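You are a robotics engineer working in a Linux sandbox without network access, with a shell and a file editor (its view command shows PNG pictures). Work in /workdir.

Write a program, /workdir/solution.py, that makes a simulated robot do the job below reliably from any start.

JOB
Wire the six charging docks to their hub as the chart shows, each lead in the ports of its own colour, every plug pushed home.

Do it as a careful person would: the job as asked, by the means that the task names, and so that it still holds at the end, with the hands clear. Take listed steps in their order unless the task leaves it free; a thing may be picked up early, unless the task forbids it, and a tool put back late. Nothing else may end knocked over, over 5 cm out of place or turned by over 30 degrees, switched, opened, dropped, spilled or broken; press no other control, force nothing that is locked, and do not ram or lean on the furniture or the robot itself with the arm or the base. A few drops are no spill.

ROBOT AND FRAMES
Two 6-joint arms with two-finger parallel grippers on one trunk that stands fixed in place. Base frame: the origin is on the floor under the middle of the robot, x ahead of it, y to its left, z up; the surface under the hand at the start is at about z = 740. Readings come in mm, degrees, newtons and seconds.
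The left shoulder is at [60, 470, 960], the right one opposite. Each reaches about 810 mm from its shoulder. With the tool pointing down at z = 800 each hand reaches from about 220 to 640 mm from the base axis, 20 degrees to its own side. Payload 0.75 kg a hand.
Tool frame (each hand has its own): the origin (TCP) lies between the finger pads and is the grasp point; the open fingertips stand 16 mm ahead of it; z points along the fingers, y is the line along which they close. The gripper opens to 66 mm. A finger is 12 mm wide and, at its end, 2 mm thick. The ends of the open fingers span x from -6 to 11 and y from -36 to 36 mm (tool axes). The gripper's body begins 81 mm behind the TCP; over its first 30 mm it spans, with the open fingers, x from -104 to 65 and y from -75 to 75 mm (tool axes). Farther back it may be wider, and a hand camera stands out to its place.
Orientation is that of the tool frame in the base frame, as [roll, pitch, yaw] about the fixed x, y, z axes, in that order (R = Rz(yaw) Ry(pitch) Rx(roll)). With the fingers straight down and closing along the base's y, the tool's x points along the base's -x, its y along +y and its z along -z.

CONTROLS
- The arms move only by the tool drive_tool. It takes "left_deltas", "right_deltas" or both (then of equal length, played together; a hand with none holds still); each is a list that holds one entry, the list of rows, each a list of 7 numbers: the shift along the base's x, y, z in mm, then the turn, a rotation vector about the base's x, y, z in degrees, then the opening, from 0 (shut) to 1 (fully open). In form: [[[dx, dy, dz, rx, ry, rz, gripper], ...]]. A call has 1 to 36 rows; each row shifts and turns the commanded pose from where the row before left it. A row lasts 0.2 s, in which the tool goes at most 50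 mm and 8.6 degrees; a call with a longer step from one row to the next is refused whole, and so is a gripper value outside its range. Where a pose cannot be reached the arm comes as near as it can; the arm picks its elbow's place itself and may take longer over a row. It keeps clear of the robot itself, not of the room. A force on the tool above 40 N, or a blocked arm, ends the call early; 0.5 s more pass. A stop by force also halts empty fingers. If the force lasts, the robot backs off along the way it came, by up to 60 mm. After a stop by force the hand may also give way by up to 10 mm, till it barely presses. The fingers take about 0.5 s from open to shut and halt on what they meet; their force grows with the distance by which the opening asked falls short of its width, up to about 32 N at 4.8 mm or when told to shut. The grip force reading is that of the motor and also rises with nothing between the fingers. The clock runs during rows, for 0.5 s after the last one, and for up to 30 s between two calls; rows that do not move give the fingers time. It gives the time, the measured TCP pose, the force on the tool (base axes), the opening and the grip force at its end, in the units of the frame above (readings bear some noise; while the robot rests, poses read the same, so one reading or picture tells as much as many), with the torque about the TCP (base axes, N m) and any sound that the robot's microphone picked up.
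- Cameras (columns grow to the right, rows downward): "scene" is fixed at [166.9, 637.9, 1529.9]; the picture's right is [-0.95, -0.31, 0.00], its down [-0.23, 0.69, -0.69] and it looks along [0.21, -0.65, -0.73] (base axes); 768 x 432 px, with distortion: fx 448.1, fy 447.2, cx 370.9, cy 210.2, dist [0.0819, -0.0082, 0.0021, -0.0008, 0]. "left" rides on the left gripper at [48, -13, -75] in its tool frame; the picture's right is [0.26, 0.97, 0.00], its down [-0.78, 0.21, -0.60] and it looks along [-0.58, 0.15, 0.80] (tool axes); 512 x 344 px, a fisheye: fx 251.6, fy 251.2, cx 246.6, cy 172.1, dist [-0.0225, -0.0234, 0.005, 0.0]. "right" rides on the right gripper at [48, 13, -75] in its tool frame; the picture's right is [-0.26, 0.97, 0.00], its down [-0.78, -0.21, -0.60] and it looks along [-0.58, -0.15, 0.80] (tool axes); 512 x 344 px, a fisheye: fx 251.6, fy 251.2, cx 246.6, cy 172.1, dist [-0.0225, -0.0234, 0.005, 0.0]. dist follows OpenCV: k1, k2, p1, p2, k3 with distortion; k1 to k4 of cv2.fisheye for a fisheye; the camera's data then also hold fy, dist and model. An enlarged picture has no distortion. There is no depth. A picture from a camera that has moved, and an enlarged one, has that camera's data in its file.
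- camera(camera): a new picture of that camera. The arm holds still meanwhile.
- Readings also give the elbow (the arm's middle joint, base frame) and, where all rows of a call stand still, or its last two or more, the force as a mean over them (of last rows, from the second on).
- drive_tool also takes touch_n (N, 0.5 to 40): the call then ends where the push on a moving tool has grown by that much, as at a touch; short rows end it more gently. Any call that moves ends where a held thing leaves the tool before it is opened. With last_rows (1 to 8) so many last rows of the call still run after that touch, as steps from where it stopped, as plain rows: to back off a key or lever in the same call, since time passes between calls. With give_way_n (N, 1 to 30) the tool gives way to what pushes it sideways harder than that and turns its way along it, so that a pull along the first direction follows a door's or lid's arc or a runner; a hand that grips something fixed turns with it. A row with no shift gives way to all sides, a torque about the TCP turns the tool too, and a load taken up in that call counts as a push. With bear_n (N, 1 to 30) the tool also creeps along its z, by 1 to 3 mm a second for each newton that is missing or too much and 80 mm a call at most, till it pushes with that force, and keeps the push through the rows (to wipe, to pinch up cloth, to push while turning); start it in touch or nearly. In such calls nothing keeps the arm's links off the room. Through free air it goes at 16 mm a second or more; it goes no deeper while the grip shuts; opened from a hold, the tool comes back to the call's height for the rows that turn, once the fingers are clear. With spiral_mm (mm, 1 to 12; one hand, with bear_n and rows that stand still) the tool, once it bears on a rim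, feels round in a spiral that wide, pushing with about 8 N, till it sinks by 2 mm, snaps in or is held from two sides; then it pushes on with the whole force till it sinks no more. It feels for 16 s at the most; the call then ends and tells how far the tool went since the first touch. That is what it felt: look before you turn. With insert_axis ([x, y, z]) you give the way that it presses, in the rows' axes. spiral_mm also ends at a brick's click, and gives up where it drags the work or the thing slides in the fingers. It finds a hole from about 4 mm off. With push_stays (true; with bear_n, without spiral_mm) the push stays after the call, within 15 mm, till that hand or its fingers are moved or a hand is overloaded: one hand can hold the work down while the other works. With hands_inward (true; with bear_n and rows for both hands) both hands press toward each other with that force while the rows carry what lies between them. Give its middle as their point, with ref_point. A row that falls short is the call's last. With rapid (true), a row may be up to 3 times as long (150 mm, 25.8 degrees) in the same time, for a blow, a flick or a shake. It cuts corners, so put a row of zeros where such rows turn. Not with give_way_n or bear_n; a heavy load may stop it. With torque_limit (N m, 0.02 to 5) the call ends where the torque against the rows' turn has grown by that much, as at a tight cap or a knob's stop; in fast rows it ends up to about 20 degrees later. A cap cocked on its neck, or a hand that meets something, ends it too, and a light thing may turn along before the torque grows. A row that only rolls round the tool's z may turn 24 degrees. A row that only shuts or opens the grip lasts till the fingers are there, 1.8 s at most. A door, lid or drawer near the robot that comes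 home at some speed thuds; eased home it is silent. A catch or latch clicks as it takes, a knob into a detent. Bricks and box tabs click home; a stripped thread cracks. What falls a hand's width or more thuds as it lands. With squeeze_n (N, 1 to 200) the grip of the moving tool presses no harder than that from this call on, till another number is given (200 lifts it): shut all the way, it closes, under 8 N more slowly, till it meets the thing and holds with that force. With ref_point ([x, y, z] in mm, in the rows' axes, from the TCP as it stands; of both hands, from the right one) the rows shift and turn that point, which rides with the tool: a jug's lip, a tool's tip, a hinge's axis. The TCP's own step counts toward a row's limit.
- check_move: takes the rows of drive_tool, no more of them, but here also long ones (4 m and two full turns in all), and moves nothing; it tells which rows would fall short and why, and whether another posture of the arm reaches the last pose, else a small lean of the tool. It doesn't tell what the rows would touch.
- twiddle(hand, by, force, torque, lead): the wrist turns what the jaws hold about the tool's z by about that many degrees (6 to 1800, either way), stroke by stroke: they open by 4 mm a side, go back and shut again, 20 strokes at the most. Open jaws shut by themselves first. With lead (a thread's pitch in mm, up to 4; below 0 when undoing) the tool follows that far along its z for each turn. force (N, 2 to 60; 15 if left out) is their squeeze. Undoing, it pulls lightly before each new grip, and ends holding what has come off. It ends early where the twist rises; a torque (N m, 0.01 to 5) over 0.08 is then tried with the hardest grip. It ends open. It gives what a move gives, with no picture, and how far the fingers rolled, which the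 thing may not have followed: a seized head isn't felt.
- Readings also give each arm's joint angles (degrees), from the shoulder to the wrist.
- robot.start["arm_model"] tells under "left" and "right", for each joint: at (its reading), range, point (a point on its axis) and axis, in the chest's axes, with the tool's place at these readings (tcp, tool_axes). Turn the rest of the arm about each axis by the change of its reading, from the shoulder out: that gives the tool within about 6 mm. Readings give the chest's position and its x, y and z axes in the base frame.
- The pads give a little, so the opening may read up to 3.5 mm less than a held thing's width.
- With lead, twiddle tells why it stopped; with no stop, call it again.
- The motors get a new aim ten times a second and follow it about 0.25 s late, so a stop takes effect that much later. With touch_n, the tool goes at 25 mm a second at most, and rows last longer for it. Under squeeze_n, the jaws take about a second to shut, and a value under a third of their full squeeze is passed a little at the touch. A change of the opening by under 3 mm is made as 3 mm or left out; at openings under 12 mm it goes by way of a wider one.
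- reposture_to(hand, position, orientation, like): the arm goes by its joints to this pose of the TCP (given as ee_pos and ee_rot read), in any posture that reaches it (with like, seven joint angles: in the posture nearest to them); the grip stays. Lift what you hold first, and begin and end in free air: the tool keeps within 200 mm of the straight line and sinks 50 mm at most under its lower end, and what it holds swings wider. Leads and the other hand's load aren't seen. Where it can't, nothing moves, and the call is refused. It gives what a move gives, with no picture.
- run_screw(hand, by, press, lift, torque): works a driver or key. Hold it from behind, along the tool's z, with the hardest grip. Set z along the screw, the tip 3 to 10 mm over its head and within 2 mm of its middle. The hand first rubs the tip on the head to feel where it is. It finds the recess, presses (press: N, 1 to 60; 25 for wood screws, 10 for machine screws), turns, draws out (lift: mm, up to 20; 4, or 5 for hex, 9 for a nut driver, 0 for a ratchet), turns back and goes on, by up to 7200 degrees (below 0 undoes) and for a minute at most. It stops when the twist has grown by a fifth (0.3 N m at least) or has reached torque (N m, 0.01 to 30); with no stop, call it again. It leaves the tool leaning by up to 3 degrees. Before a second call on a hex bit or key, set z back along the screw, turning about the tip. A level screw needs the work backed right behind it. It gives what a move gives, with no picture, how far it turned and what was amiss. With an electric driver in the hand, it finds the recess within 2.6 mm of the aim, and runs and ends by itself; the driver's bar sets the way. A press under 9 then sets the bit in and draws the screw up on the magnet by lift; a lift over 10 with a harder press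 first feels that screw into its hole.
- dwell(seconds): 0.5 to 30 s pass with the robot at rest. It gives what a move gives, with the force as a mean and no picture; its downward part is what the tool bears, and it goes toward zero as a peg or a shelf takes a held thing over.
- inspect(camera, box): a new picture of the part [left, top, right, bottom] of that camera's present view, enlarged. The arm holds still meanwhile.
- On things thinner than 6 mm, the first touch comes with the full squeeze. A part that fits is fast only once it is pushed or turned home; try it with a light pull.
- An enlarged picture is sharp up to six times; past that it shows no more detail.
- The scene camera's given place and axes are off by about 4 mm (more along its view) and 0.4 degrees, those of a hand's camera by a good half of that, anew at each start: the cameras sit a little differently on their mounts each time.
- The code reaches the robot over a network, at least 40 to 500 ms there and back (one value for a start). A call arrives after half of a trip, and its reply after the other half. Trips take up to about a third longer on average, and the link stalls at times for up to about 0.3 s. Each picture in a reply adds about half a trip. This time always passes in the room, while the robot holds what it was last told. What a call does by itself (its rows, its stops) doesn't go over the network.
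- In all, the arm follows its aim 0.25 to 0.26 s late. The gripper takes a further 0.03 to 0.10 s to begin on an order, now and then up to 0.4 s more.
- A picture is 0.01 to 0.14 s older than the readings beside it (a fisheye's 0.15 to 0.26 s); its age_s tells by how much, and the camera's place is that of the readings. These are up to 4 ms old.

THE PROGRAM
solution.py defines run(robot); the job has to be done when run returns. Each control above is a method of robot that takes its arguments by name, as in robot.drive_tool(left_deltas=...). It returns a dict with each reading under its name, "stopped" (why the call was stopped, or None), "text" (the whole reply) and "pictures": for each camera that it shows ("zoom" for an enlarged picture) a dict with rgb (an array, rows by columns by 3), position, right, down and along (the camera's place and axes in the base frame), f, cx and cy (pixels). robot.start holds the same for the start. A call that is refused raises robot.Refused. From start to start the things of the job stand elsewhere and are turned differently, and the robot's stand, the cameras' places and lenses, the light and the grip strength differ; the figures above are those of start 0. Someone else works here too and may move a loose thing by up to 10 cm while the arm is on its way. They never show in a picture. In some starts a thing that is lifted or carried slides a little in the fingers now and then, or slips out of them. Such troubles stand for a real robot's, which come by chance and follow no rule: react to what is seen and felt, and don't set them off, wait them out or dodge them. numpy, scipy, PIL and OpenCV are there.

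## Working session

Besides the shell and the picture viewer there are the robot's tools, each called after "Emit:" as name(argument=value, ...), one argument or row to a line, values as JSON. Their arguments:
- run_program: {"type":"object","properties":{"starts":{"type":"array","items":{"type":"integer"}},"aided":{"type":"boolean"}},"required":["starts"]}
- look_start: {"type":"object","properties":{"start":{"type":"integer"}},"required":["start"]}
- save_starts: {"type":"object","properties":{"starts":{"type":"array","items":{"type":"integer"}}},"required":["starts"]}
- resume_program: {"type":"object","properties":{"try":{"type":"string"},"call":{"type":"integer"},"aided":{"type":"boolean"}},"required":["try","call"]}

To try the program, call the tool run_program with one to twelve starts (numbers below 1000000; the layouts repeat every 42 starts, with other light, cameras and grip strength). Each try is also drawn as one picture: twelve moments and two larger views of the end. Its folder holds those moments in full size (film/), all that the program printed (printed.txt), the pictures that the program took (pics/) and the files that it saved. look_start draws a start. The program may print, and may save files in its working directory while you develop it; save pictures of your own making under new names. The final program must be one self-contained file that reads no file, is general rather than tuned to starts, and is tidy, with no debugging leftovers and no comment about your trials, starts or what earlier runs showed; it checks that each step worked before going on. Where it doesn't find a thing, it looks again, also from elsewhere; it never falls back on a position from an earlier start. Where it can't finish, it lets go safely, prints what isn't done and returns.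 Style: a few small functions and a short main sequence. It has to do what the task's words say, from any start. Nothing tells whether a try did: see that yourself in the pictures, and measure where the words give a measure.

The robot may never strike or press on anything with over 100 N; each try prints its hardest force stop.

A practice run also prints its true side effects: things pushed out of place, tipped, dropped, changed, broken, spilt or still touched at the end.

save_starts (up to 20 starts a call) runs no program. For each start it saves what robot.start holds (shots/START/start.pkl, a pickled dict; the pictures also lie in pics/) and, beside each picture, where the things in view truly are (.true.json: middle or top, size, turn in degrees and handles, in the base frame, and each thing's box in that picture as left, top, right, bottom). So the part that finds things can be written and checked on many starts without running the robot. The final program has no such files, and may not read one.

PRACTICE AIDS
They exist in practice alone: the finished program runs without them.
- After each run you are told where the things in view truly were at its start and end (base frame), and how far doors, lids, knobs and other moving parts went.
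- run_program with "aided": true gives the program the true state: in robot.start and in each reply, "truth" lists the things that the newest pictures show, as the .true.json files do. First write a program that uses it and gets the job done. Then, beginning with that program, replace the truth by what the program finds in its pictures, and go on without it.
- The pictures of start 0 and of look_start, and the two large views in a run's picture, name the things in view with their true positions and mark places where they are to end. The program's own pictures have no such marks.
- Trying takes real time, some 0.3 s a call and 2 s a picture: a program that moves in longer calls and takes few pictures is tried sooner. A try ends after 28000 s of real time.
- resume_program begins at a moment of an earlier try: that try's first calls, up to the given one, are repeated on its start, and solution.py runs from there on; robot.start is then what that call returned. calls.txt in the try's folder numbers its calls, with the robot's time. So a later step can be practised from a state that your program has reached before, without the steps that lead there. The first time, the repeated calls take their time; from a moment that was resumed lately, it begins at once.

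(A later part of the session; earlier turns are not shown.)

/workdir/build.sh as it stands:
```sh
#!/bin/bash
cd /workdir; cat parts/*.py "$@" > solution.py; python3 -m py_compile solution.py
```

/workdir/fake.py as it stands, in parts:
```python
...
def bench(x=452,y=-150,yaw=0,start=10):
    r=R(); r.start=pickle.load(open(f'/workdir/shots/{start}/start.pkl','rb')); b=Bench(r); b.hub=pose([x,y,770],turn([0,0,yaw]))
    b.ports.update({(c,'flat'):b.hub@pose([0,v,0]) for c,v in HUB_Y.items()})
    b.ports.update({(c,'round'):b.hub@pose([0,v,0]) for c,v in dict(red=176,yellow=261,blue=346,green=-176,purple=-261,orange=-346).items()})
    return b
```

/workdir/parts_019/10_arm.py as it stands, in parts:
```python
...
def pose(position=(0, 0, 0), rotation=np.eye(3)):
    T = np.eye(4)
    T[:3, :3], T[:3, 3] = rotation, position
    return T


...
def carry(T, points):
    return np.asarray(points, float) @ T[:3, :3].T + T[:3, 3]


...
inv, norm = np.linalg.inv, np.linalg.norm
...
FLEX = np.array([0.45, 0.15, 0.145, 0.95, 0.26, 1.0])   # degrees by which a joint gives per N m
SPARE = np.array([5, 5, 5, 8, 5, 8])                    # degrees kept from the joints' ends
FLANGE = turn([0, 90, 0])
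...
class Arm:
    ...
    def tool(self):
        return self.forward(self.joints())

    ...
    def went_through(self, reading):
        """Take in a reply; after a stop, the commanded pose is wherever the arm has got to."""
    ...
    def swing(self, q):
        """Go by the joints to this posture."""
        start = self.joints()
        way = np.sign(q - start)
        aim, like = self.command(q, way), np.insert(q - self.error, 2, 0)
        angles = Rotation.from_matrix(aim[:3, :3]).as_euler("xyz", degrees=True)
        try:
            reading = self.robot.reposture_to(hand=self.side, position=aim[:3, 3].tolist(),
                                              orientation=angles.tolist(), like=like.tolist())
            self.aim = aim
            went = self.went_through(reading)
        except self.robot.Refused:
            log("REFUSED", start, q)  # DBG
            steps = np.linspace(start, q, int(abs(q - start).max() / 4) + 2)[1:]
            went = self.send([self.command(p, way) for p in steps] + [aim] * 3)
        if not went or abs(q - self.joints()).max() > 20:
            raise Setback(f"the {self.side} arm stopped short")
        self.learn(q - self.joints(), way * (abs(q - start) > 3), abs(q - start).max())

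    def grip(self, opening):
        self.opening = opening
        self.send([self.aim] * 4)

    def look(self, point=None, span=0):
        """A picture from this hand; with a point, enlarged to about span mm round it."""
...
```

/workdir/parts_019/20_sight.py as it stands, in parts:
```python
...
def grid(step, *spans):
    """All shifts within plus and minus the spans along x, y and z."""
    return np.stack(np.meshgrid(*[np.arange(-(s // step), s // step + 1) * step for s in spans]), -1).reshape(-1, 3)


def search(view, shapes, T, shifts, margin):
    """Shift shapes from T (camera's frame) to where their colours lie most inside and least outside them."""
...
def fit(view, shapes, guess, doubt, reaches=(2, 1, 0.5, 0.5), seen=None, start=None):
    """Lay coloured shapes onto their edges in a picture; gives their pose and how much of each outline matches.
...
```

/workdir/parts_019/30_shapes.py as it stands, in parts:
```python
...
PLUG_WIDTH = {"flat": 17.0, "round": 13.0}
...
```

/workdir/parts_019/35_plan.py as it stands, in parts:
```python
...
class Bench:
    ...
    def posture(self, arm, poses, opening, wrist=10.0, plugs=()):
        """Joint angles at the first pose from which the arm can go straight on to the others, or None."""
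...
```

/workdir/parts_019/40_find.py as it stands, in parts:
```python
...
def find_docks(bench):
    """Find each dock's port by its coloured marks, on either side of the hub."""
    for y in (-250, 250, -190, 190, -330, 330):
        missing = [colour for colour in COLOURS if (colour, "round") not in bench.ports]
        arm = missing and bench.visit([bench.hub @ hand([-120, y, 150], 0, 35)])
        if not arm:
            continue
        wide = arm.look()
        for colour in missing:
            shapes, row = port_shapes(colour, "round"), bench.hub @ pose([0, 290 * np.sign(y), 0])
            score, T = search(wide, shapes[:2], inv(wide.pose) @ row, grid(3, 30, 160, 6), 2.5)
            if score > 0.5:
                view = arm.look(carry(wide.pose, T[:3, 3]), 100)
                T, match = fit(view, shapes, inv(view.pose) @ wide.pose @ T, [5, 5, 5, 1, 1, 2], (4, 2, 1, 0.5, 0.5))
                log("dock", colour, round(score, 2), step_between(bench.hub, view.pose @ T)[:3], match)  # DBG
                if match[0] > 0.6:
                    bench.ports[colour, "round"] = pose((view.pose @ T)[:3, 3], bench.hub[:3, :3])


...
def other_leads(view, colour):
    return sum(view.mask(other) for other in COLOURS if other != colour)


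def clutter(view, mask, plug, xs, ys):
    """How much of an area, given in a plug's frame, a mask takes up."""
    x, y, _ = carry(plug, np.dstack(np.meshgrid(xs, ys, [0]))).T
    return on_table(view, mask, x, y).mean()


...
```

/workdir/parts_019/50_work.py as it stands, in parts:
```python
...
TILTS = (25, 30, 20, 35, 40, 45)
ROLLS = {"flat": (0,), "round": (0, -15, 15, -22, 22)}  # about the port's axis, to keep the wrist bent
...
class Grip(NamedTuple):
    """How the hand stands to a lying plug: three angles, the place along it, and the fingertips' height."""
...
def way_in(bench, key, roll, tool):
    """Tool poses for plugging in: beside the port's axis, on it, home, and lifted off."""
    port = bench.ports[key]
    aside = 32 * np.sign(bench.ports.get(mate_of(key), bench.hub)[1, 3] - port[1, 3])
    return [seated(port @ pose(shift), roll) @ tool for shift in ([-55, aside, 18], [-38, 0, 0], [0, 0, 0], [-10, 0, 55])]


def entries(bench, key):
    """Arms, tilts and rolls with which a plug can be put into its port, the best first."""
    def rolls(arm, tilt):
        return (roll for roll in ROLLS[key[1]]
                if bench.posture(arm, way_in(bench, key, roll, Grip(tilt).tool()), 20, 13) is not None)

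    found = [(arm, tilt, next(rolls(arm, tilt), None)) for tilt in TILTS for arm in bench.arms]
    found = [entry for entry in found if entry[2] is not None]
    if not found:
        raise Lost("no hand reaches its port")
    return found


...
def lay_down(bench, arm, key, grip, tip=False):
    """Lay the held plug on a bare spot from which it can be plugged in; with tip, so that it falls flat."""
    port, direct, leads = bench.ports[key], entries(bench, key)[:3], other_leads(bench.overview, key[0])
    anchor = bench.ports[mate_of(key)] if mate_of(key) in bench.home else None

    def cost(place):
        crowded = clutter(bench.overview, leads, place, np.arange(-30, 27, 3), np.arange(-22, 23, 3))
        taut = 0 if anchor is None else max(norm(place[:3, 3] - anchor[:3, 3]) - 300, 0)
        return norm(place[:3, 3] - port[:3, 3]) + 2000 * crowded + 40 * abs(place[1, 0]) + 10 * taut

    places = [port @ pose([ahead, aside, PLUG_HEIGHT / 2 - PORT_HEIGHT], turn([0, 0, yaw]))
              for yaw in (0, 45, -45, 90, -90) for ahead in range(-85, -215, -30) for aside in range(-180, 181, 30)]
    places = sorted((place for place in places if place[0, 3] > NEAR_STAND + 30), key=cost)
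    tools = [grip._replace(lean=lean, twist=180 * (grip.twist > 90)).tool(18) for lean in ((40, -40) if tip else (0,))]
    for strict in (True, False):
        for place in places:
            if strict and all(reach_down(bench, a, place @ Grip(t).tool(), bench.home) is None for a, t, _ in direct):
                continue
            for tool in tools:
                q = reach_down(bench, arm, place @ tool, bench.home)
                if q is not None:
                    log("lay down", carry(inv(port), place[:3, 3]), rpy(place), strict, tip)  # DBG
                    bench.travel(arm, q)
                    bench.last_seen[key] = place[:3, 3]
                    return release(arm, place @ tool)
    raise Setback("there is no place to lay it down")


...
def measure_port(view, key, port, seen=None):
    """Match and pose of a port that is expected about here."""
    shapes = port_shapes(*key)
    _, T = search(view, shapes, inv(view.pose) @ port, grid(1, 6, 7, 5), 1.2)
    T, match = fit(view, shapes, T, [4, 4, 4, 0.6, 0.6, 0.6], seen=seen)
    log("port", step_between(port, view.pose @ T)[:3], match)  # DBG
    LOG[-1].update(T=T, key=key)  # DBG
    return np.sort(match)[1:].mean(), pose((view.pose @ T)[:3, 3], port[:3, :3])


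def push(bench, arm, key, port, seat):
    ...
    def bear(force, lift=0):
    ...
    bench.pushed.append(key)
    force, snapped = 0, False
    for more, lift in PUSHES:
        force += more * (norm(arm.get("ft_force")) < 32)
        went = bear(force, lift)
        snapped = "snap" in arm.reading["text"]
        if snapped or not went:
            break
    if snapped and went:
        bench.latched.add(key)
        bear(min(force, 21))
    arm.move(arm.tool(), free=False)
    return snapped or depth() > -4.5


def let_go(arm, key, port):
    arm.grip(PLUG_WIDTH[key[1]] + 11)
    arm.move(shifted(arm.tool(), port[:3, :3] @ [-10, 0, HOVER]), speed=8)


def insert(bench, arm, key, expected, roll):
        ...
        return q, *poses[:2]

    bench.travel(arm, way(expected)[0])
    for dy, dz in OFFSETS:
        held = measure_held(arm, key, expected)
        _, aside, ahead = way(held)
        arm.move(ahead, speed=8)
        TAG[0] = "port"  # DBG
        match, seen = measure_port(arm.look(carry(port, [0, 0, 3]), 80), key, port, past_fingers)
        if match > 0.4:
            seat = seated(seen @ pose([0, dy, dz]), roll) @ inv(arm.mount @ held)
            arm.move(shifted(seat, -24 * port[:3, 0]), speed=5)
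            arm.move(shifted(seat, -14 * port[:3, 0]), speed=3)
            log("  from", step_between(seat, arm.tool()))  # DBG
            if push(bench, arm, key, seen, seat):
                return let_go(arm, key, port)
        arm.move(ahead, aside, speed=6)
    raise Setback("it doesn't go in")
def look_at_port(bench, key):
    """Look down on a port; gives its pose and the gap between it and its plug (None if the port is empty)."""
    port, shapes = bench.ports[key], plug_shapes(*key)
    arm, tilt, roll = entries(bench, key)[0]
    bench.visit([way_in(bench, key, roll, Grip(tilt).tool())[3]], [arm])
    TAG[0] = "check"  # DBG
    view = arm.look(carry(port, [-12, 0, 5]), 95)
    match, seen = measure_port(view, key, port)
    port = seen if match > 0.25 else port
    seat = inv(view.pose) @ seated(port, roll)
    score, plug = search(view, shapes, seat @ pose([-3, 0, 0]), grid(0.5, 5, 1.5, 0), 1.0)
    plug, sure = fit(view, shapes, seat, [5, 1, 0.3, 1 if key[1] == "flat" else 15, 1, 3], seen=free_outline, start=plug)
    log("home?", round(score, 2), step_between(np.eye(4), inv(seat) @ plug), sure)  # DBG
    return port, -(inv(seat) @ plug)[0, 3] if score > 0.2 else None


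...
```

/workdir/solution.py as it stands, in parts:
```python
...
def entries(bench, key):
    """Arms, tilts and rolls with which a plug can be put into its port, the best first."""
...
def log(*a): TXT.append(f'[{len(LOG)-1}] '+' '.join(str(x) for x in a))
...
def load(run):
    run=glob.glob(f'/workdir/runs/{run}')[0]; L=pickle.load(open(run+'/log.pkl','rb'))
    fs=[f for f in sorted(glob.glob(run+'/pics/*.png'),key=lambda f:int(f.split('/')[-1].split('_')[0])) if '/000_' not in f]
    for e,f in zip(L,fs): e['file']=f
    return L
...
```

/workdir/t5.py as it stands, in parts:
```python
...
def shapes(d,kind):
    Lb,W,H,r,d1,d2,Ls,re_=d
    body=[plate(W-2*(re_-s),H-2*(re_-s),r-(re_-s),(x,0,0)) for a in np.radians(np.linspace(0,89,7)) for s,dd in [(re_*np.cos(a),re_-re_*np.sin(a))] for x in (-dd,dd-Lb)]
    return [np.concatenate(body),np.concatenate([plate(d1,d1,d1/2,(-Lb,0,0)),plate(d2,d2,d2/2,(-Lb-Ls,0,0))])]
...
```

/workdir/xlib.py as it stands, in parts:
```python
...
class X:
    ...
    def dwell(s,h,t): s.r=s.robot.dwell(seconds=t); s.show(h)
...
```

View /workdir/v/a.png

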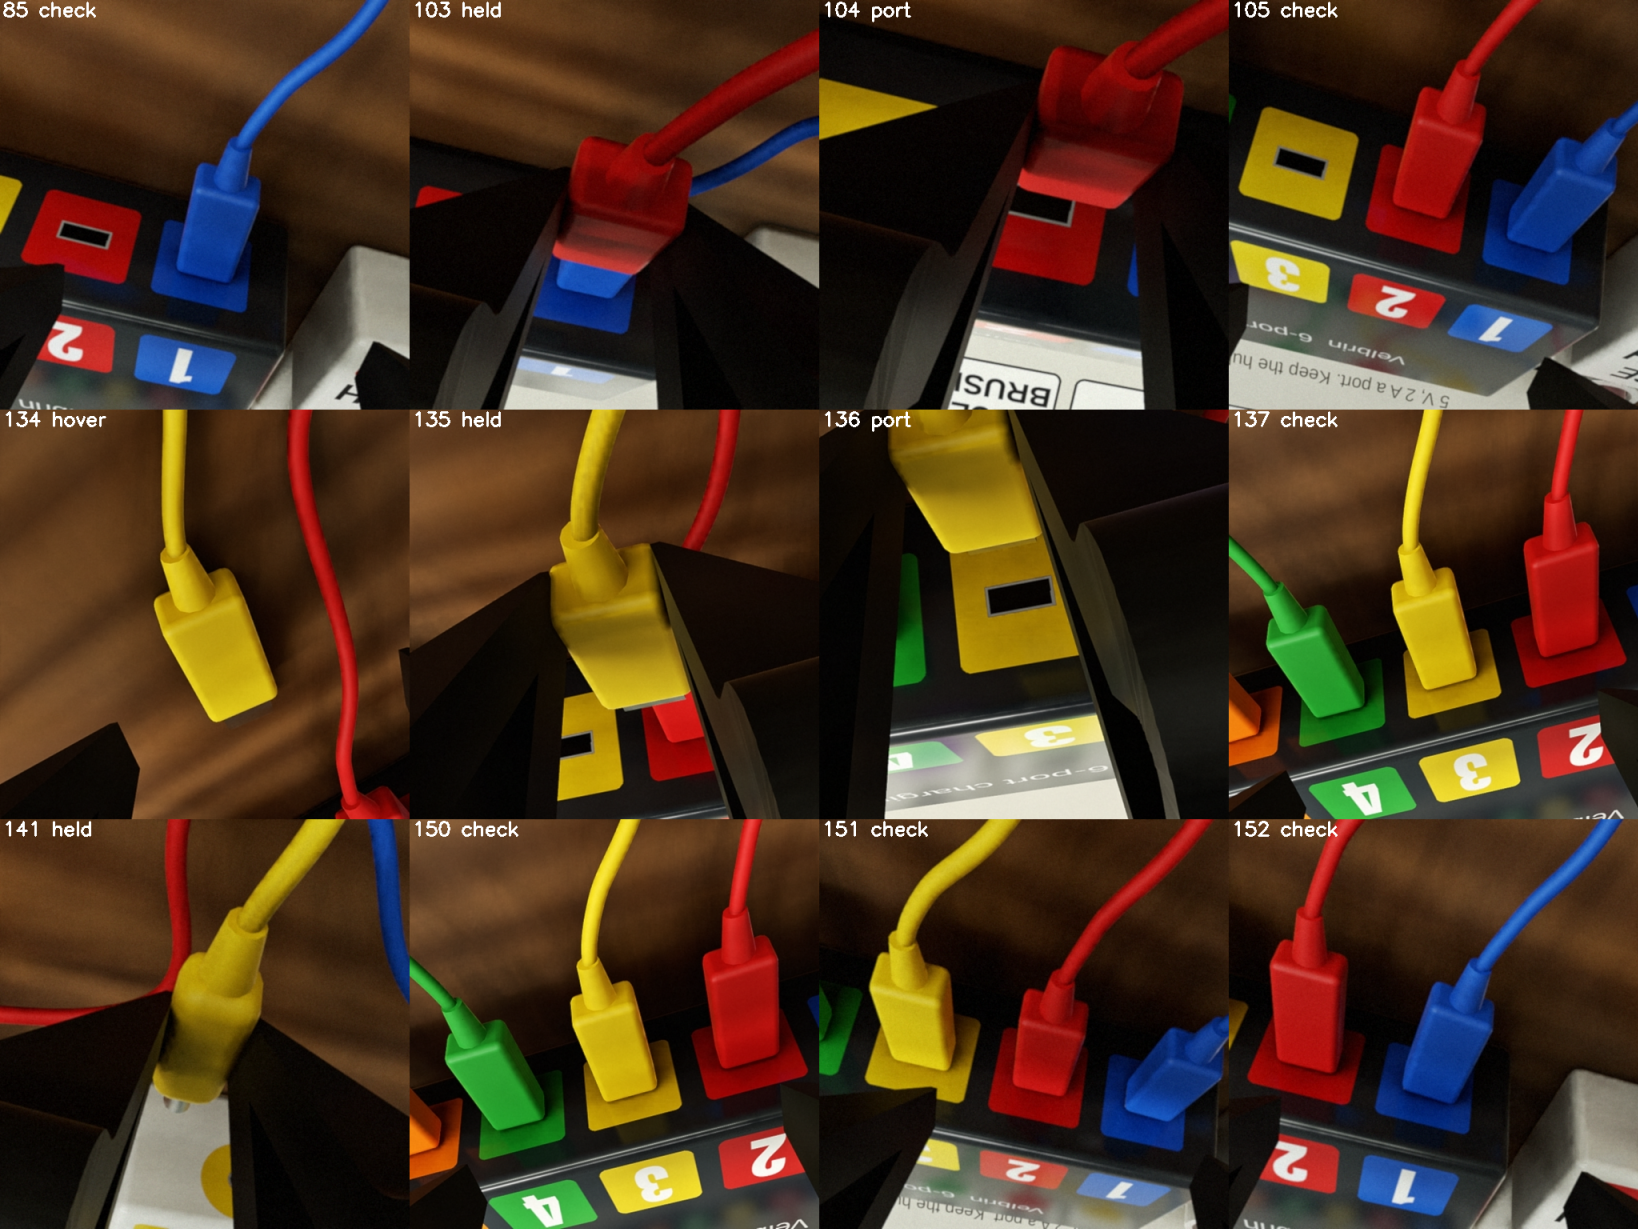

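```bash
cd /workdir && cat fake.py && cat > f2.py <<'E'
from fake import *
import solution as S
for hx,hy in ((552,-50),(552,-100),(552,-150),(560,0),(452,-100)):
    b=bench(hx,hy); print('hub',hx,hy)
    for key in b.ports:
        try: print('  ',key,b.ports[key][:2,3],[(a.side[0],t,r) for a,t,r in entries(b,key)][:6])
        except Setback as e: print(key,e)
a=b.arms[0]; print(a.links,a.shoulder,a.zero,a.limits)
E
python3 f2.py; python3 - <<'E'
import glob,pickle,numpy as np
for f in sorted(glob.glob('/workdir/runs/019*/log.pkl')):
    L=pickle.load(open(f,'rb')); print(f.split('/')[-2],L[0]['hub'][:2,3].round(1))
E
```

```text
import pickle
from solution import *
class R:
    class Refused(Exception): pass
def bench(x=452,y=-150,yaw=0,start=10):
    r=R(); r.start=pickle.load(open(f'/workdir/shots/{start}/start.pkl','rb')); b=Bench(r); b.hub=pose([x,y,770],turn([0,0,yaw]))
    b.ports.update({(c,'flat'):b.hub@pose([0,v,0]) for c,v in HUB_Y.items()})
    b.ports.update({(c,'round'):b.hub@pose([0,v,0]) for c,v in dict(red=176,yellow=261,blue=346,green=-176,purple=-261,orange=-346).items()})
    return b
hub 552 -50
   ('blue', 'flat') [552.  40.] [('l', 25, 0), ('l', 30, 0), ('l', 20, 0), ('l', 35, 0), ('l', 40, 0), ('l', 45, 0)]
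   ('red', 'flat') [552.   4.] [('l', 40, 0), ('l', 45, 0)]
   ('yellow', 'flat') [552. -32.] [('r', 25, 0), ('r', 30, 0), ('r', 35, 0), ('r', 40, 0), ('r', 45, 0)]
   ('green', 'flat') [552. -68.] [('r', 25, 0), ('r', 30, 0), ('r', 20, 0), ('r', 35, 0), ('r', 40, 0), ('r', 45, 0)]
   ('orange', 'flat') [ 552. -104.] [('r', 25, 0), ('r', 30, 0), ('r', 20, 0), ('r', 35, 0), ('r', 40, 0), ('r', 45, 0)]
   ('purple', 'flat') [ 552. -140.] [('r', 25, 0), ('r', 30, 0), ('r', 20, 0), ('r', 35, 0), ('r', 40, 0), ('r', 45, 0)]
   ('red', 'round') [552. 126.] [('l', 25, 0), ('l', 30, 0), ('l', 20, 0), ('l', 35, 0), ('l', 40, 0), ('l', 45, 0)]
   ('yellow', 'round') [552. 211.] [('l', 25, 0), ('l', 30, 0), ('l', 20, 0), ('l', 35, 0), ('l', 40, 0), ('l', 45, 0)]
   ('blue', 'round') [552. 296.] [('l', 25, 0), ('l', 30, 0), ('l', 20, 0), ('l', 35, 0), ('l', 40, 0), ('l', 45, 0)]
   ('green', 'round') [ 552. -226.] [('r', 25, 0), ('r', 30, 0), ('r', 20, 0), ('r', 35, 0), ('r', 40, 0), ('r', 45, 0)]
   ('purple', 'round') [ 552. -311.] [('r', 25, 0), ('r', 30, 0), ('r', 20, 0), ('r', 35, 0), ('r', 40, 0), ('r', 45, 0)]
   ('orange', 'round') [ 552. -396.] [('r', 25, -15), ('r', 30, -15), ('r', 20, 0), ('r', 35, -15), ('r', 40, -15), ('r', 45, 0)]
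hub 552 -100
   ('blue', 'flat') [552. -10.] [('r', 35, 0), ('r', 40, 0), ('r', 45, 0)]
   ('red', 'flat') [552. -46.] [('r', 25, 0), ('r', 30, 0), ('r', 20, 0), ('r', 35, 0), ('r', 40, 0), ('r', 45, 0)]
   ('yellow', 'flat') [552. -82.] [('r', 25, 0), ('r', 30, 0), ('r', 20, 0), ('r', 35, 0), ('r', 40, 0), ('r', 45, 0)]
   ('green', 'flat') [ 552. -118.] [('r', 25, 0), ('r', 30, 0), ('r', 20, 0), ('r', 35, 0), ('r', 40, 0), ('r', 45, 0)]
   ('orange', 'flat') [ 552. -154.] [('r', 25, 0), ('r', 30, 0), ('r', 20, 0), ('r', 35, 0), ('r', 40, 0), ('r', 45, 0)]
   ('purple', 'flat') [ 552. -190.] [('r', 25, 0), ('r', 30, 0), ('r', 20, 0), ('r', 35, 0), ('r', 40, 0), ('r', 45, 0)]
   ('red', 'round') [552.  76.] [('l', 25, 0), ('l', 30, 0), ('l', 20, 0), ('l', 35, 0), ('l', 40, 0), ('l', 45, 0)]
   ('yellow', 'round') [552. 161.] [('l', 25, 0), ('l', 30, 0), ('l', 20, 0), ('l', 35, 0), ('l', 40, 0), ('l', 45, 0)]
   ('blue', 'round') [552. 246.] [('l', 25, 0), ('l', 30, 0), ('l', 20, 0), ('l', 35, 0), ('l', 40, 0), ('l', 45, 0)]
   ('green', 'round') [ 552. -276.] [('r', 25, 0), ('r', 30, 0), ('r', 20, 0), ('r', 35, 0), ('r', 40, 0), ('r', 45, 0)]
   ('purple', 'round') [ 552. -361.] [('r', 25, 0), ('r', 30, -15), ('r', 20, 0), ('r', 35, -15), ('r', 40, -15), ('r', 45, 0)]
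   ('orange', 'round') [ 552. -446.] [('r', 25, -15), ('r', 30, -15), ('r', 20, 0), ('r', 35, -15), ('r', 40, -15), ('r', 45, -15)]
hub 552 -150
   ('blue', 'flat') [552. -60.] [('r', 25, 0), ('r', 30, 0), ('r', 20, 0), ('r', 35, 0), ('r', 40, 0), ('r', 45, 0)]
   ('red', 'flat') [552. -96.] [('r', 25, 0), ('r', 30, 0), ('r', 20, 0), ('r', 35, 0), ('r', 40, 0), ('r', 45, 0)]
   ('yellow', 'flat') [ 552. -132.] [('r', 25, 0), ('r', 30, 0), ('r', 20, 0), ('r', 35, 0), ('r', 40, 0), ('r', 45, 0)]
   ('green', 'flat') [ 552. -168.] [('r', 25, 0), ('r', 30, 0), ('r', 20, 0), ('r', 35, 0), ('r', 40, 0), ('r', 45, 0)]
   ('orange', 'flat') [ 552. -204.] [('r', 25, 0), ('r', 30, 0), ('r', 20, 0), ('r', 35, 0), ('r', 40, 0), ('r', 45, 0)]
   ('purple', 'flat') [ 552. -240.] [('r', 25, 0), ('r', 30, 0), ('r', 20, 0), ('r', 35, 0), ('r', 40, 0), ('r', 45, 0)]
   ('red', 'round') [552.  26.] [('l', 25, -15), ('r', 25, 22), ('l', 30, 0), ('r', 30, 15), ('l', 20, -15), ('r', 20, 22)]
   ('yellow', 'round') [552. 111.] [('l', 25, 0), ('l', 30, 0), ('l', 20, 0), ('l', 35, 0), ('l', 40, 0), ('l', 45, 0)]
   ('blue', 'round') [552. 196.] [('l', 25, 0), ('l', 30, 0), ('l', 20, 0), ('l', 35, 0), ('l', 40, 0), ('l', 45, 0)]
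   ('green', 'round') [ 552. -326.] [('r', 25, 0), ('r', 30, 0), ('r', 20, 0), ('r', 35, -15), ('r', 40, 0), ('r', 45, 0)]
   ('purple', 'round') [ 552. -411.] [('r', 25, -15), ('r', 30, -15), ('r', 20, 0), ('r', 35, -15), ('r', 40, -15), ('r', 45, -15)]
   ('orange', 'round') [ 552. -496.] [('r', 25, -15), ('r', 30, -15), ('r', 20, 0), ('r', 35, -15), ('r', 40, -15), ('r', 45, -15)]
hub 560 0
   ('blue', 'flat') [560.  90.] [('l', 25, 0), ('l', 30, 0), ('l', 20, 0), ('l', 35, 0), ('l', 40, 0), ('l', 45, 0)]
   ('red', 'flat') [560.  54.] [('l', 25, 0), ('l', 30, 0), ('l', 20, 0), ('l', 35, 0), ('l', 40, 0), ('l', 45, 0)]
   ('yellow', 'flat') [560.  18.] [('l', 35, 0), ('l', 40, 0), ('l', 45, 0)]
   ('green', 'flat') [560. -18.] [('r', 35, 0), ('r', 40, 0), ('r', 45, 0)]
   ('orange', 'flat') [560. -54.] [('r', 25, 0), ('r', 30, 0), ('r', 20, 0), ('r', 35, 0), ('r', 40, 0), ('r', 45, 0)]
   ('purple', 'flat') [560. -90.] [('r', 25, 0), ('r', 30, 0), ('r', 20, 0), ('r', 35, 0), ('r', 40, 0), ('r', 45, 0)]
   ('red', 'round') [560. 176.] [('l', 25, 0), ('l', 30, 0), ('l', 20, 0), ('l', 35, 0), ('l', 40, 0), ('l', 45, 0)]
   ('yellow', 'round') [560. 261.] [('l', 25, 0), ('l', 30, 0), ('l', 20, 0), ('l', 35, 0), ('l', 40, 0), ('l', 45, 0)]
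   ('blue', 'round') [560. 346.] [('l', 25, 0), ('l', 30, 15), ('l', 20, 0), ('l', 35, 15), ('l', 40, 15), ('l', 45, 0)]
   ('green', 'round') [ 560. -176.] [('r', 25, 0), ('r', 30, 0), ('r', 20, 0), ('r', 35, 0), ('r', 40, 0), ('r', 45, 0)]
   ('purple', 'round') [ 560. -261.] [('r', 25, 0), ('r', 30, 0), ('r', 20, 0), ('r', 35, 0), ('r', 40, 0), ('r', 45, 0)]
   ('orange', 'round') [ 560. -346.] [('r', 25, 0), ('r', 30, -15), ('r', 20, 0), ('r', 35, -15), ('r', 40, -15), ('r', 45, 0)]
hub 452 -100
   ('blue', 'flat') [452. -10.] [('l', 25, 0), ('r', 25, 0), ('l', 30, 0), ('r', 30, 0), ('l', 20, 0), ('r', 20, 0)]
   ('red', 'flat') [452. -46.] [('r', 25, 0), ('l', 30, 0), ('r', 30, 0), ('r', 20, 0), ('l', 35, 0), ('r', 35, 0)]
   ('yellow', 'flat') [452. -82.] [('r', 25, 0), ('r', 30, 0), ('r', 20, 0), ('r', 35, 0), ('r', 40, 0), ('r', 45, 0)]
   ('green', 'flat') [ 452. -118.] [('r', 25, 0), ('r', 30, 0), ('r', 20, 0), ('r', 35, 0), ('r', 40, 0), ('r', 45, 0)]
   ('orange', 'flat') [ 452. -154.] [('r', 25, 0), ('r', 30, 0), ('r', 20, 0), ('r', 35, 0), ('r', 40, 0), ('r', 45, 0)]
   ('purple', 'flat') [ 452. -190.] [('r', 25, 0), ('r', 30, 0), ('r', 20, 0), ('r', 35, 0), ('r', 40, 0), ('r', 45, 0)]
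   ('red', 'round') [452.  76.] [('l', 25, 0), ('r', 25, 15), ('l', 30, 0), ('r', 30, 15), ('l', 20, 0), ('r', 20, 15)]
   ('yellow', 'round') [452. 161.] [('l', 25, 0), ('l', 30, 0), ('l', 20, 0), ('l', 35, 0), ('l', 40, 0), ('l', 45, 0)]
   ('blue', 'round') [452. 246.] [('l', 25, 0), ('l', 30, 0), ('l', 20, 0), ('l', 35, 0), ('l', 40, 0), ('l', 45, 0)]
   ('green', 'round') [ 452. -276.] [('r', 25, 0), ('r', 30, 0), ('r', 20, 0), ('r', 35, 0), ('r', 40, 0), ('r', 45, 0)]
   ('purple', 'round') [ 452. -361.] [('r', 25, -15), ('r', 30, -15), ('r', 20, -15), ('r', 35, 0), ('r', 40, 0), ('r', 45, 0)]
   ('orange', 'round') [ 452. -446.] [('r', 25, -15), ('r', 30, -15), ('r', 20, -15), ('r', 35, -15), ('r', 40, -15), ('r', 45, 0)]
[305.8  300.06 199.72] [ 60. 470. 960.] [ -0.01 -11.2   11.19   0.04   0.04  -0.05] [[-170.  -99.    7. -167. -100. -167.]
 [ 170.   65.  173.  167.  121.  167.]]
019_start0 [ 554.8 -101. ]
019_start1 [459.4 -93.6]
019_start10 [ 452.8 -151.5]
019_start15 [455.6 -98.4]
019_start17 [553.3 -50.4]
019_start18 [ 454.2 -149.5]
019_start19 [559.1 -93.5]
019_start33 [ 555.7 -151.1]
```

```bash
cd /workdir && python3 - <<'E'
import re
def sub(f,a,b):
    s=open(f).read(); assert s.count(a)==1,(f,a,s.count(a)); open(f,'w').write(s.replace(a,b))
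A,P,F,W='parts/10_arm.py','parts/35_plan.py','parts/40_find.py','parts/50_work.py'
sub(A,"SPARE = np.array([5, 5, 5, 8, 5, 8])   ","SPARE = np.array([5, 2, 5, 8, 5, 8])   ")
sub(A,"""            went = self.went_through(reading)
""","""            went = self.went_through(reading) and self.went_through(self.robot.dwell(seconds=0.6))
""")
sub(A,'"""Go by the joints to this posture."""','"""Go by the joints to this posture and come to rest there."""')
sub(F,"""                T, match = fit(view, shapes, inv(view.pose) @ wide.pose @ T, [5, 5, 5, 1, 1, 2], (4, 2, 1, 0.5, 0.5))
""","""                _, T = search(view, shapes[:2], inv(view.pose) @ wide.pose @ T, grid(2, 10, 12, 4), 2)
                T, match = fit(view, shapes, T, [5, 5, 5, 1, 1, 2], (3, 2, 1, 0.5, 0.5))
""")
sub(W,'''    """Arms, tilts and rolls with which a plug can be put into its port, the best first."""
    def rolls(arm, tilt):
        return (roll for roll in ROLLS[key[1]]
                if bench.posture(arm, way_in(bench, key, roll, Grip(tilt).tool()), 20, 13) is not None)

    found = [(arm, tilt, next(rolls(arm, tilt), None)) for tilt in TILTS for arm in bench.arms]
''','''    """Arms, tilts and rolls with which a plug can be put into its port, even if it sits askew; the best first."""
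    def rolls(arm, tilt):
        for roll in ROLLS[key[1]]:
            poses, askew = [way_in(bench, key, roll, Grip(t).tool()) for t in (tilt, tilt - 3.5)]
            if bench.posture(arm, poses, 20, 13) is not None and bench.posture(arm, askew[1:3], 0, 5) is not None:
                yield roll

    found = [(arm, tilt, next(rolls(arm, tilt), None)) for tilt in TILTS for arm in bench.arms]
''')
sub(W,'''    port, direct, leads = bench.ports[key], entries(bench, key)[:3], other_leads(bench.overview, key[0])
''','''    port, direct, view = bench.ports[key], entries(bench, key)[:3], bench.overview
    bare = 1 - other_leads(view, key[0]) - np.float32(0.1) * (view.hsv[..., 2] < 0.08)
''')
sub(W,"crowded = clutter(bench.overview, leads, place,","crowded = 1 - clutter(view, bare, place,")
sub(W,"""    if snapped and went:
        bench.latched.add(key)
        bear(min(force, 21))
""","""    if snapped:
        bench.latched.add(key)
    if snapped and went:
        bear(min(force, 21))
""")
sub(W,"""def let_go(arm, key, port):
    arm.grip(PLUG_WIDTH[key[1]] + 11)""","""def let_go(arm, key, port):
    arm.grip(PLUG_WIDTH[key[1]] + 8)""")
sub(W,'''"""Look down on a port; gives its pose and the gap between it and its plug (None if the port is empty)."""''',
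'''"""Look down on a port; gives its pose and how far its plug stands off or askew (None if the port is empty)."""''')
sub(W,"""    return port, -(inv(seat) @ plug)[0, 3] if score > 0.2 else None
""","""    x, y, _ = (inv(seat) @ plug)[:3, 3]
    return port, max(-x, 2 * abs(y) - 1.6) if score > 0.17 else None
""")
E
./build.sh dbg.py && python3 f2.py | head -42 | cut -c1-130; grep -h "home?" runs/019*/log.txt | awk '{print $3}' | sort -n | uniq -c | head -12;  grep -h "home?" runs/019*/log.txt | tr -d '[]' | awk '$3>0.2{print ($5<0?-$5:$5)}' | sort -n | tail -12 | tr '\n' ' '
```

```text
hub 552 -50
   ('blue', 'flat') [552.  40.] [('l', 25, 0), ('l', 30, 0), ('l', 35, 0), ('l', 40, 0), ('l', 45, 0)]
   ('red', 'flat') [552.   4.] [('l', 35, 0), ('l', 40, 0), ('r', 40, 0), ('l', 45, 0), ('r', 45, 0)]
   ('yellow', 'flat') [552. -32.] [('r', 25, 0), ('r', 30, 0), ('r', 35, 0), ('r', 40, 0), ('r', 45, 0)]
   ('green', 'flat') [552. -68.] [('r', 25, 0), ('r', 30, 0), ('r', 20, 0), ('r', 35, 0), ('r', 40, 0), ('r', 45, 0)]
   ('orange', 'flat') [ 552. -104.] [('r', 25, 0), ('r', 30, 0), ('r', 20, 0), ('r', 35, 0), ('r', 40, 0), ('r', 45, 0)]
   ('purple', 'flat') [ 552. -140.] [('r', 25, 0), ('r', 30, 0), ('r', 20, 0), ('r', 35, 0), ('r', 40, 0), ('r', 45, 0)]
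   ('red', 'round') [552. 126.] [('l', 25, 0), ('l', 30, 0), ('l', 20, 0), ('l', 35, 0), ('l', 40, 0), ('l', 45, 0)]
   ('yellow', 'round') [552. 211.] [('l', 25, 0), ('l', 30, 0), ('l', 20, 0), ('l', 35, 0), ('l', 40, 0), ('l', 45, 0)]
   ('blue', 'round') [552. 296.] [('l', 25, 0), ('l', 30, 0), ('l', 20, 0), ('l', 35, 0), ('l', 40, 0), ('l', 45, 0)]
   ('green', 'round') [ 552. -226.] [('r', 25, 0), ('r', 30, 0), ('r', 20, 0), ('r', 35, 0), ('r', 40, 0), ('r', 45, 0)]
   ('purple', 'round') [ 552. -311.] [('r', 25, 0), ('r', 30, 0), ('r', 20, 0), ('r', 35, 0), ('r', 40, 0), ('r', 45, 0)]
   ('orange', 'round') [ 552. -396.] [('r', 25, -15), ('r', 30, -15), ('r', 20, 0), ('r', 35, -15), ('r', 40, -15), ('r', 45, 0)]
hub 552 -100
   ('blue', 'flat') [552. -10.] [('r', 35, 0), ('r', 40, 0), ('l', 45, 0), ('r', 45, 0)]
   ('red', 'flat') [552. -46.] [('r', 25, 0), ('r', 30, 0), ('r', 20, 0), ('r', 35, 0), ('r', 40, 0), ('r', 45, 0)]
   ('yellow', 'flat') [552. -82.] [('r', 25, 0), ('r', 30, 0), ('r', 20, 0), ('r', 35, 0), ('r', 40, 0), ('r', 45, 0)]
   ('green', 'flat') [ 552. -118.] [('r', 25, 0), ('r', 30, 0), ('r', 20, 0), ('r', 35, 0), ('r', 40, 0), ('r', 45, 0)]
   ('orange', 'flat') [ 552. -154.] [('r', 25, 0), ('r', 30, 0), ('r', 20, 0), ('r', 35, 0), ('r', 40, 0), ('r', 45, 0)]
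   ('purple', 'flat') [ 552. -190.] [('r', 25, 0), ('r', 30, 0), ('r', 20, 0), ('r', 35, 0), ('r', 40, 0), ('r', 45, 0)]
   ('red', 'round') [552.  76.] [('l', 25, 0), ('l', 30, 0), ('l', 20, 0), ('l', 35, 0), ('l', 40, 0), ('l', 45, 0)]
   ('yellow', 'round') [552. 161.] [('l', 25, 0), ('l', 30, 0), ('l', 20, 0), ('l', 35, 0), ('l', 40, 0), ('l', 45, 0)]
   ('blue', 'round') [552. 246.] [('l', 25, 0), ('l', 30, 0), ('l', 20, 0), ('l', 35, 0), ('l', 40, 0), ('l', 45, 0)]
   ('green', 'round') [ 552. -276.] [('r', 25, 0), ('r', 30, 0), ('r', 20, 0), ('r', 35, 0), ('r', 40, 0), ('r', 45, 0)]
   ('purple', 'round') [ 552. -361.] [('r', 25, 0), ('r', 30, -15), ('r', 20, 0), ('r', 35, -15), ('r', 40, -15), ('r', 45, 0)]
   ('orange', 'round') [ 552. -446.] [('r', 25, -15), ('r', 30, -15), ('r', 20, 0), ('r', 35, -15), ('r', 40, -15), ('r', 45, -15)
hub 552 -150
   ('blue', 'flat') [552. -60.] [('r', 25, 0), ('r', 30, 0), ('r', 20, 0), ('r', 35, 0), ('r', 40, 0), ('r', 45, 0)]
   ('red', 'flat') [552. -96.] [('r', 25, 0), ('r', 30, 0), ('r', 20, 0), ('r', 35, 0), ('r', 40, 0), ('r', 45, 0)]
   ('yellow', 'flat') [ 552. -132.] [('r', 25, 0), ('r', 30, 0), ('r', 20, 0), ('r', 35, 0), ('r', 40, 0), ('r', 45, 0)]
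   ('green', 'flat') [ 552. -168.] [('r', 25, 0), ('r', 30, 0), ('r', 20, 0), ('r', 35, 0), ('r', 40, 0), ('r', 45, 0)]
   ('orange', 'flat') [ 552. -204.] [('r', 25, 0), ('r', 30, 0), ('r', 20, 0), ('r', 35, 0), ('r', 40, 0), ('r', 45, 0)]
   ('purple', 'flat') [ 552. -240.] [('r', 25, 0), ('r', 30, 0), ('r', 20, 0), ('r', 35, 0), ('r', 40, 0), ('r', 45, 0)]
   ('red', 'round') [552.  26.] [('l', 25, -15), ('r', 25, 22), ('l', 30, 0), ('r', 30, 15), ('l', 20, -15), ('r', 20, 22)]
   ('yellow', 'round') [552. 111.] [('l', 25, 0), ('l', 30, 0), ('l', 20, 0), ('l', 35, 0), ('l', 40, 0), ('l', 45, 0)]
   ('blue', 'round') [552. 196.] [('l', 25, 0), ('l', 30, 0), ('l', 20, 0), ('l', 35, 0), ('l', 40, 0), ('l', 45, 0)]
   ('green', 'round') [ 552. -326.] [('r', 25, 0), ('r', 30, 0), ('r', 20, 0), ('r', 35, -15), ('r', 40, 0), ('r', 45, 0)]
   ('purple', 'round') [ 552. -411.] [('r', 25, -15), ('r', 30, -15), ('r', 20, 0), ('r', 35, -15), ('r', 40, -15), ('r', 45, -15)
   ('orange', 'round') [ 552. -496.] [('r', 25, -15), ('r', 30, -15), ('r', 20, 0), ('r', 35, -15), ('r', 40, -15), ('r', 45, -15)
hub 560 0
   ('blue', 'flat') [560.  90.] [('l', 25, 0), ('l', 30, 0), ('l', 20, 0), ('l', 35, 0), ('l', 40, 0), ('l', 45, 0)]
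   ('red', 'flat') [560.  54.] [('l', 25, 0), ('l', 30, 0), ('l', 20, 0), ('l', 35, 0), ('l', 40, 0), ('l', 45, 0)]
      1 0.08
      1 0.25
      1 0.39
      1 0.41
      1 0.42
      1 0.46
      3 0.47
      8 0.49
     10 0.5
     24 0.51
      8 0.52
      4 0.53
0.38 0.38 0.4 0.43 0.43 0.44 0.44 0.48 0.51 0.57 0.7 1.54 
```

```bash
cd /workdir && python3 - <<'E'
def sub(f,a,b):
    s=open(f).read(); assert s.count(a)==1,(f,a,s.count(a)); open(f,'w').write(s.replace(a,b))
W='parts/50_work.py'
sub(W,'"""Match and pose of a port that is expected about here."""','"""Pose of a port that is expected about here (None if it doesn\'t show), and whether its hole shows."""')
sub(W,"    return np.sort(match)[1:].mean(), pose((view.pose @ T)[:3, 3], port[:3, :3])",
"    return pose((view.pose @ T)[:3, 3], port[:3, :3]) if np.sort(match)[1:].mean() > 0.35 else None, match[2] > 0.4")
sub(W,"""        match, seen = measure_port(arm.look(carry(port, [0, 0, 3]), 80), key, port, past_fingers)
        if match > 0.4:""","""        seen, _ = measure_port(arm.look(carry(port, [0, 0, 3]), 80), key, port, past_fingers)
        if seen is not None:""")
sub(W,"""    match, seen = measure_port(view, key, port)
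    port = seen if match > 0.25 else port
""","""    seen, empty = measure_port(view, key, port)
    port = port if seen is None else seen
""")
sub(W,"return port, max(-x, 2 * abs(y) - 1.6) if score > 0.17 else None","return port, None if empty or score < 0.15 else max(-x, 2 * abs(y) - 1.6)")
E
./build.sh dbg.py; grep -h -B1 "home?" runs/019*/log.txt | grep port | awk '{print $NF}' | sort | uniq -c
```

```text
      1 1.]
    189 ]
```

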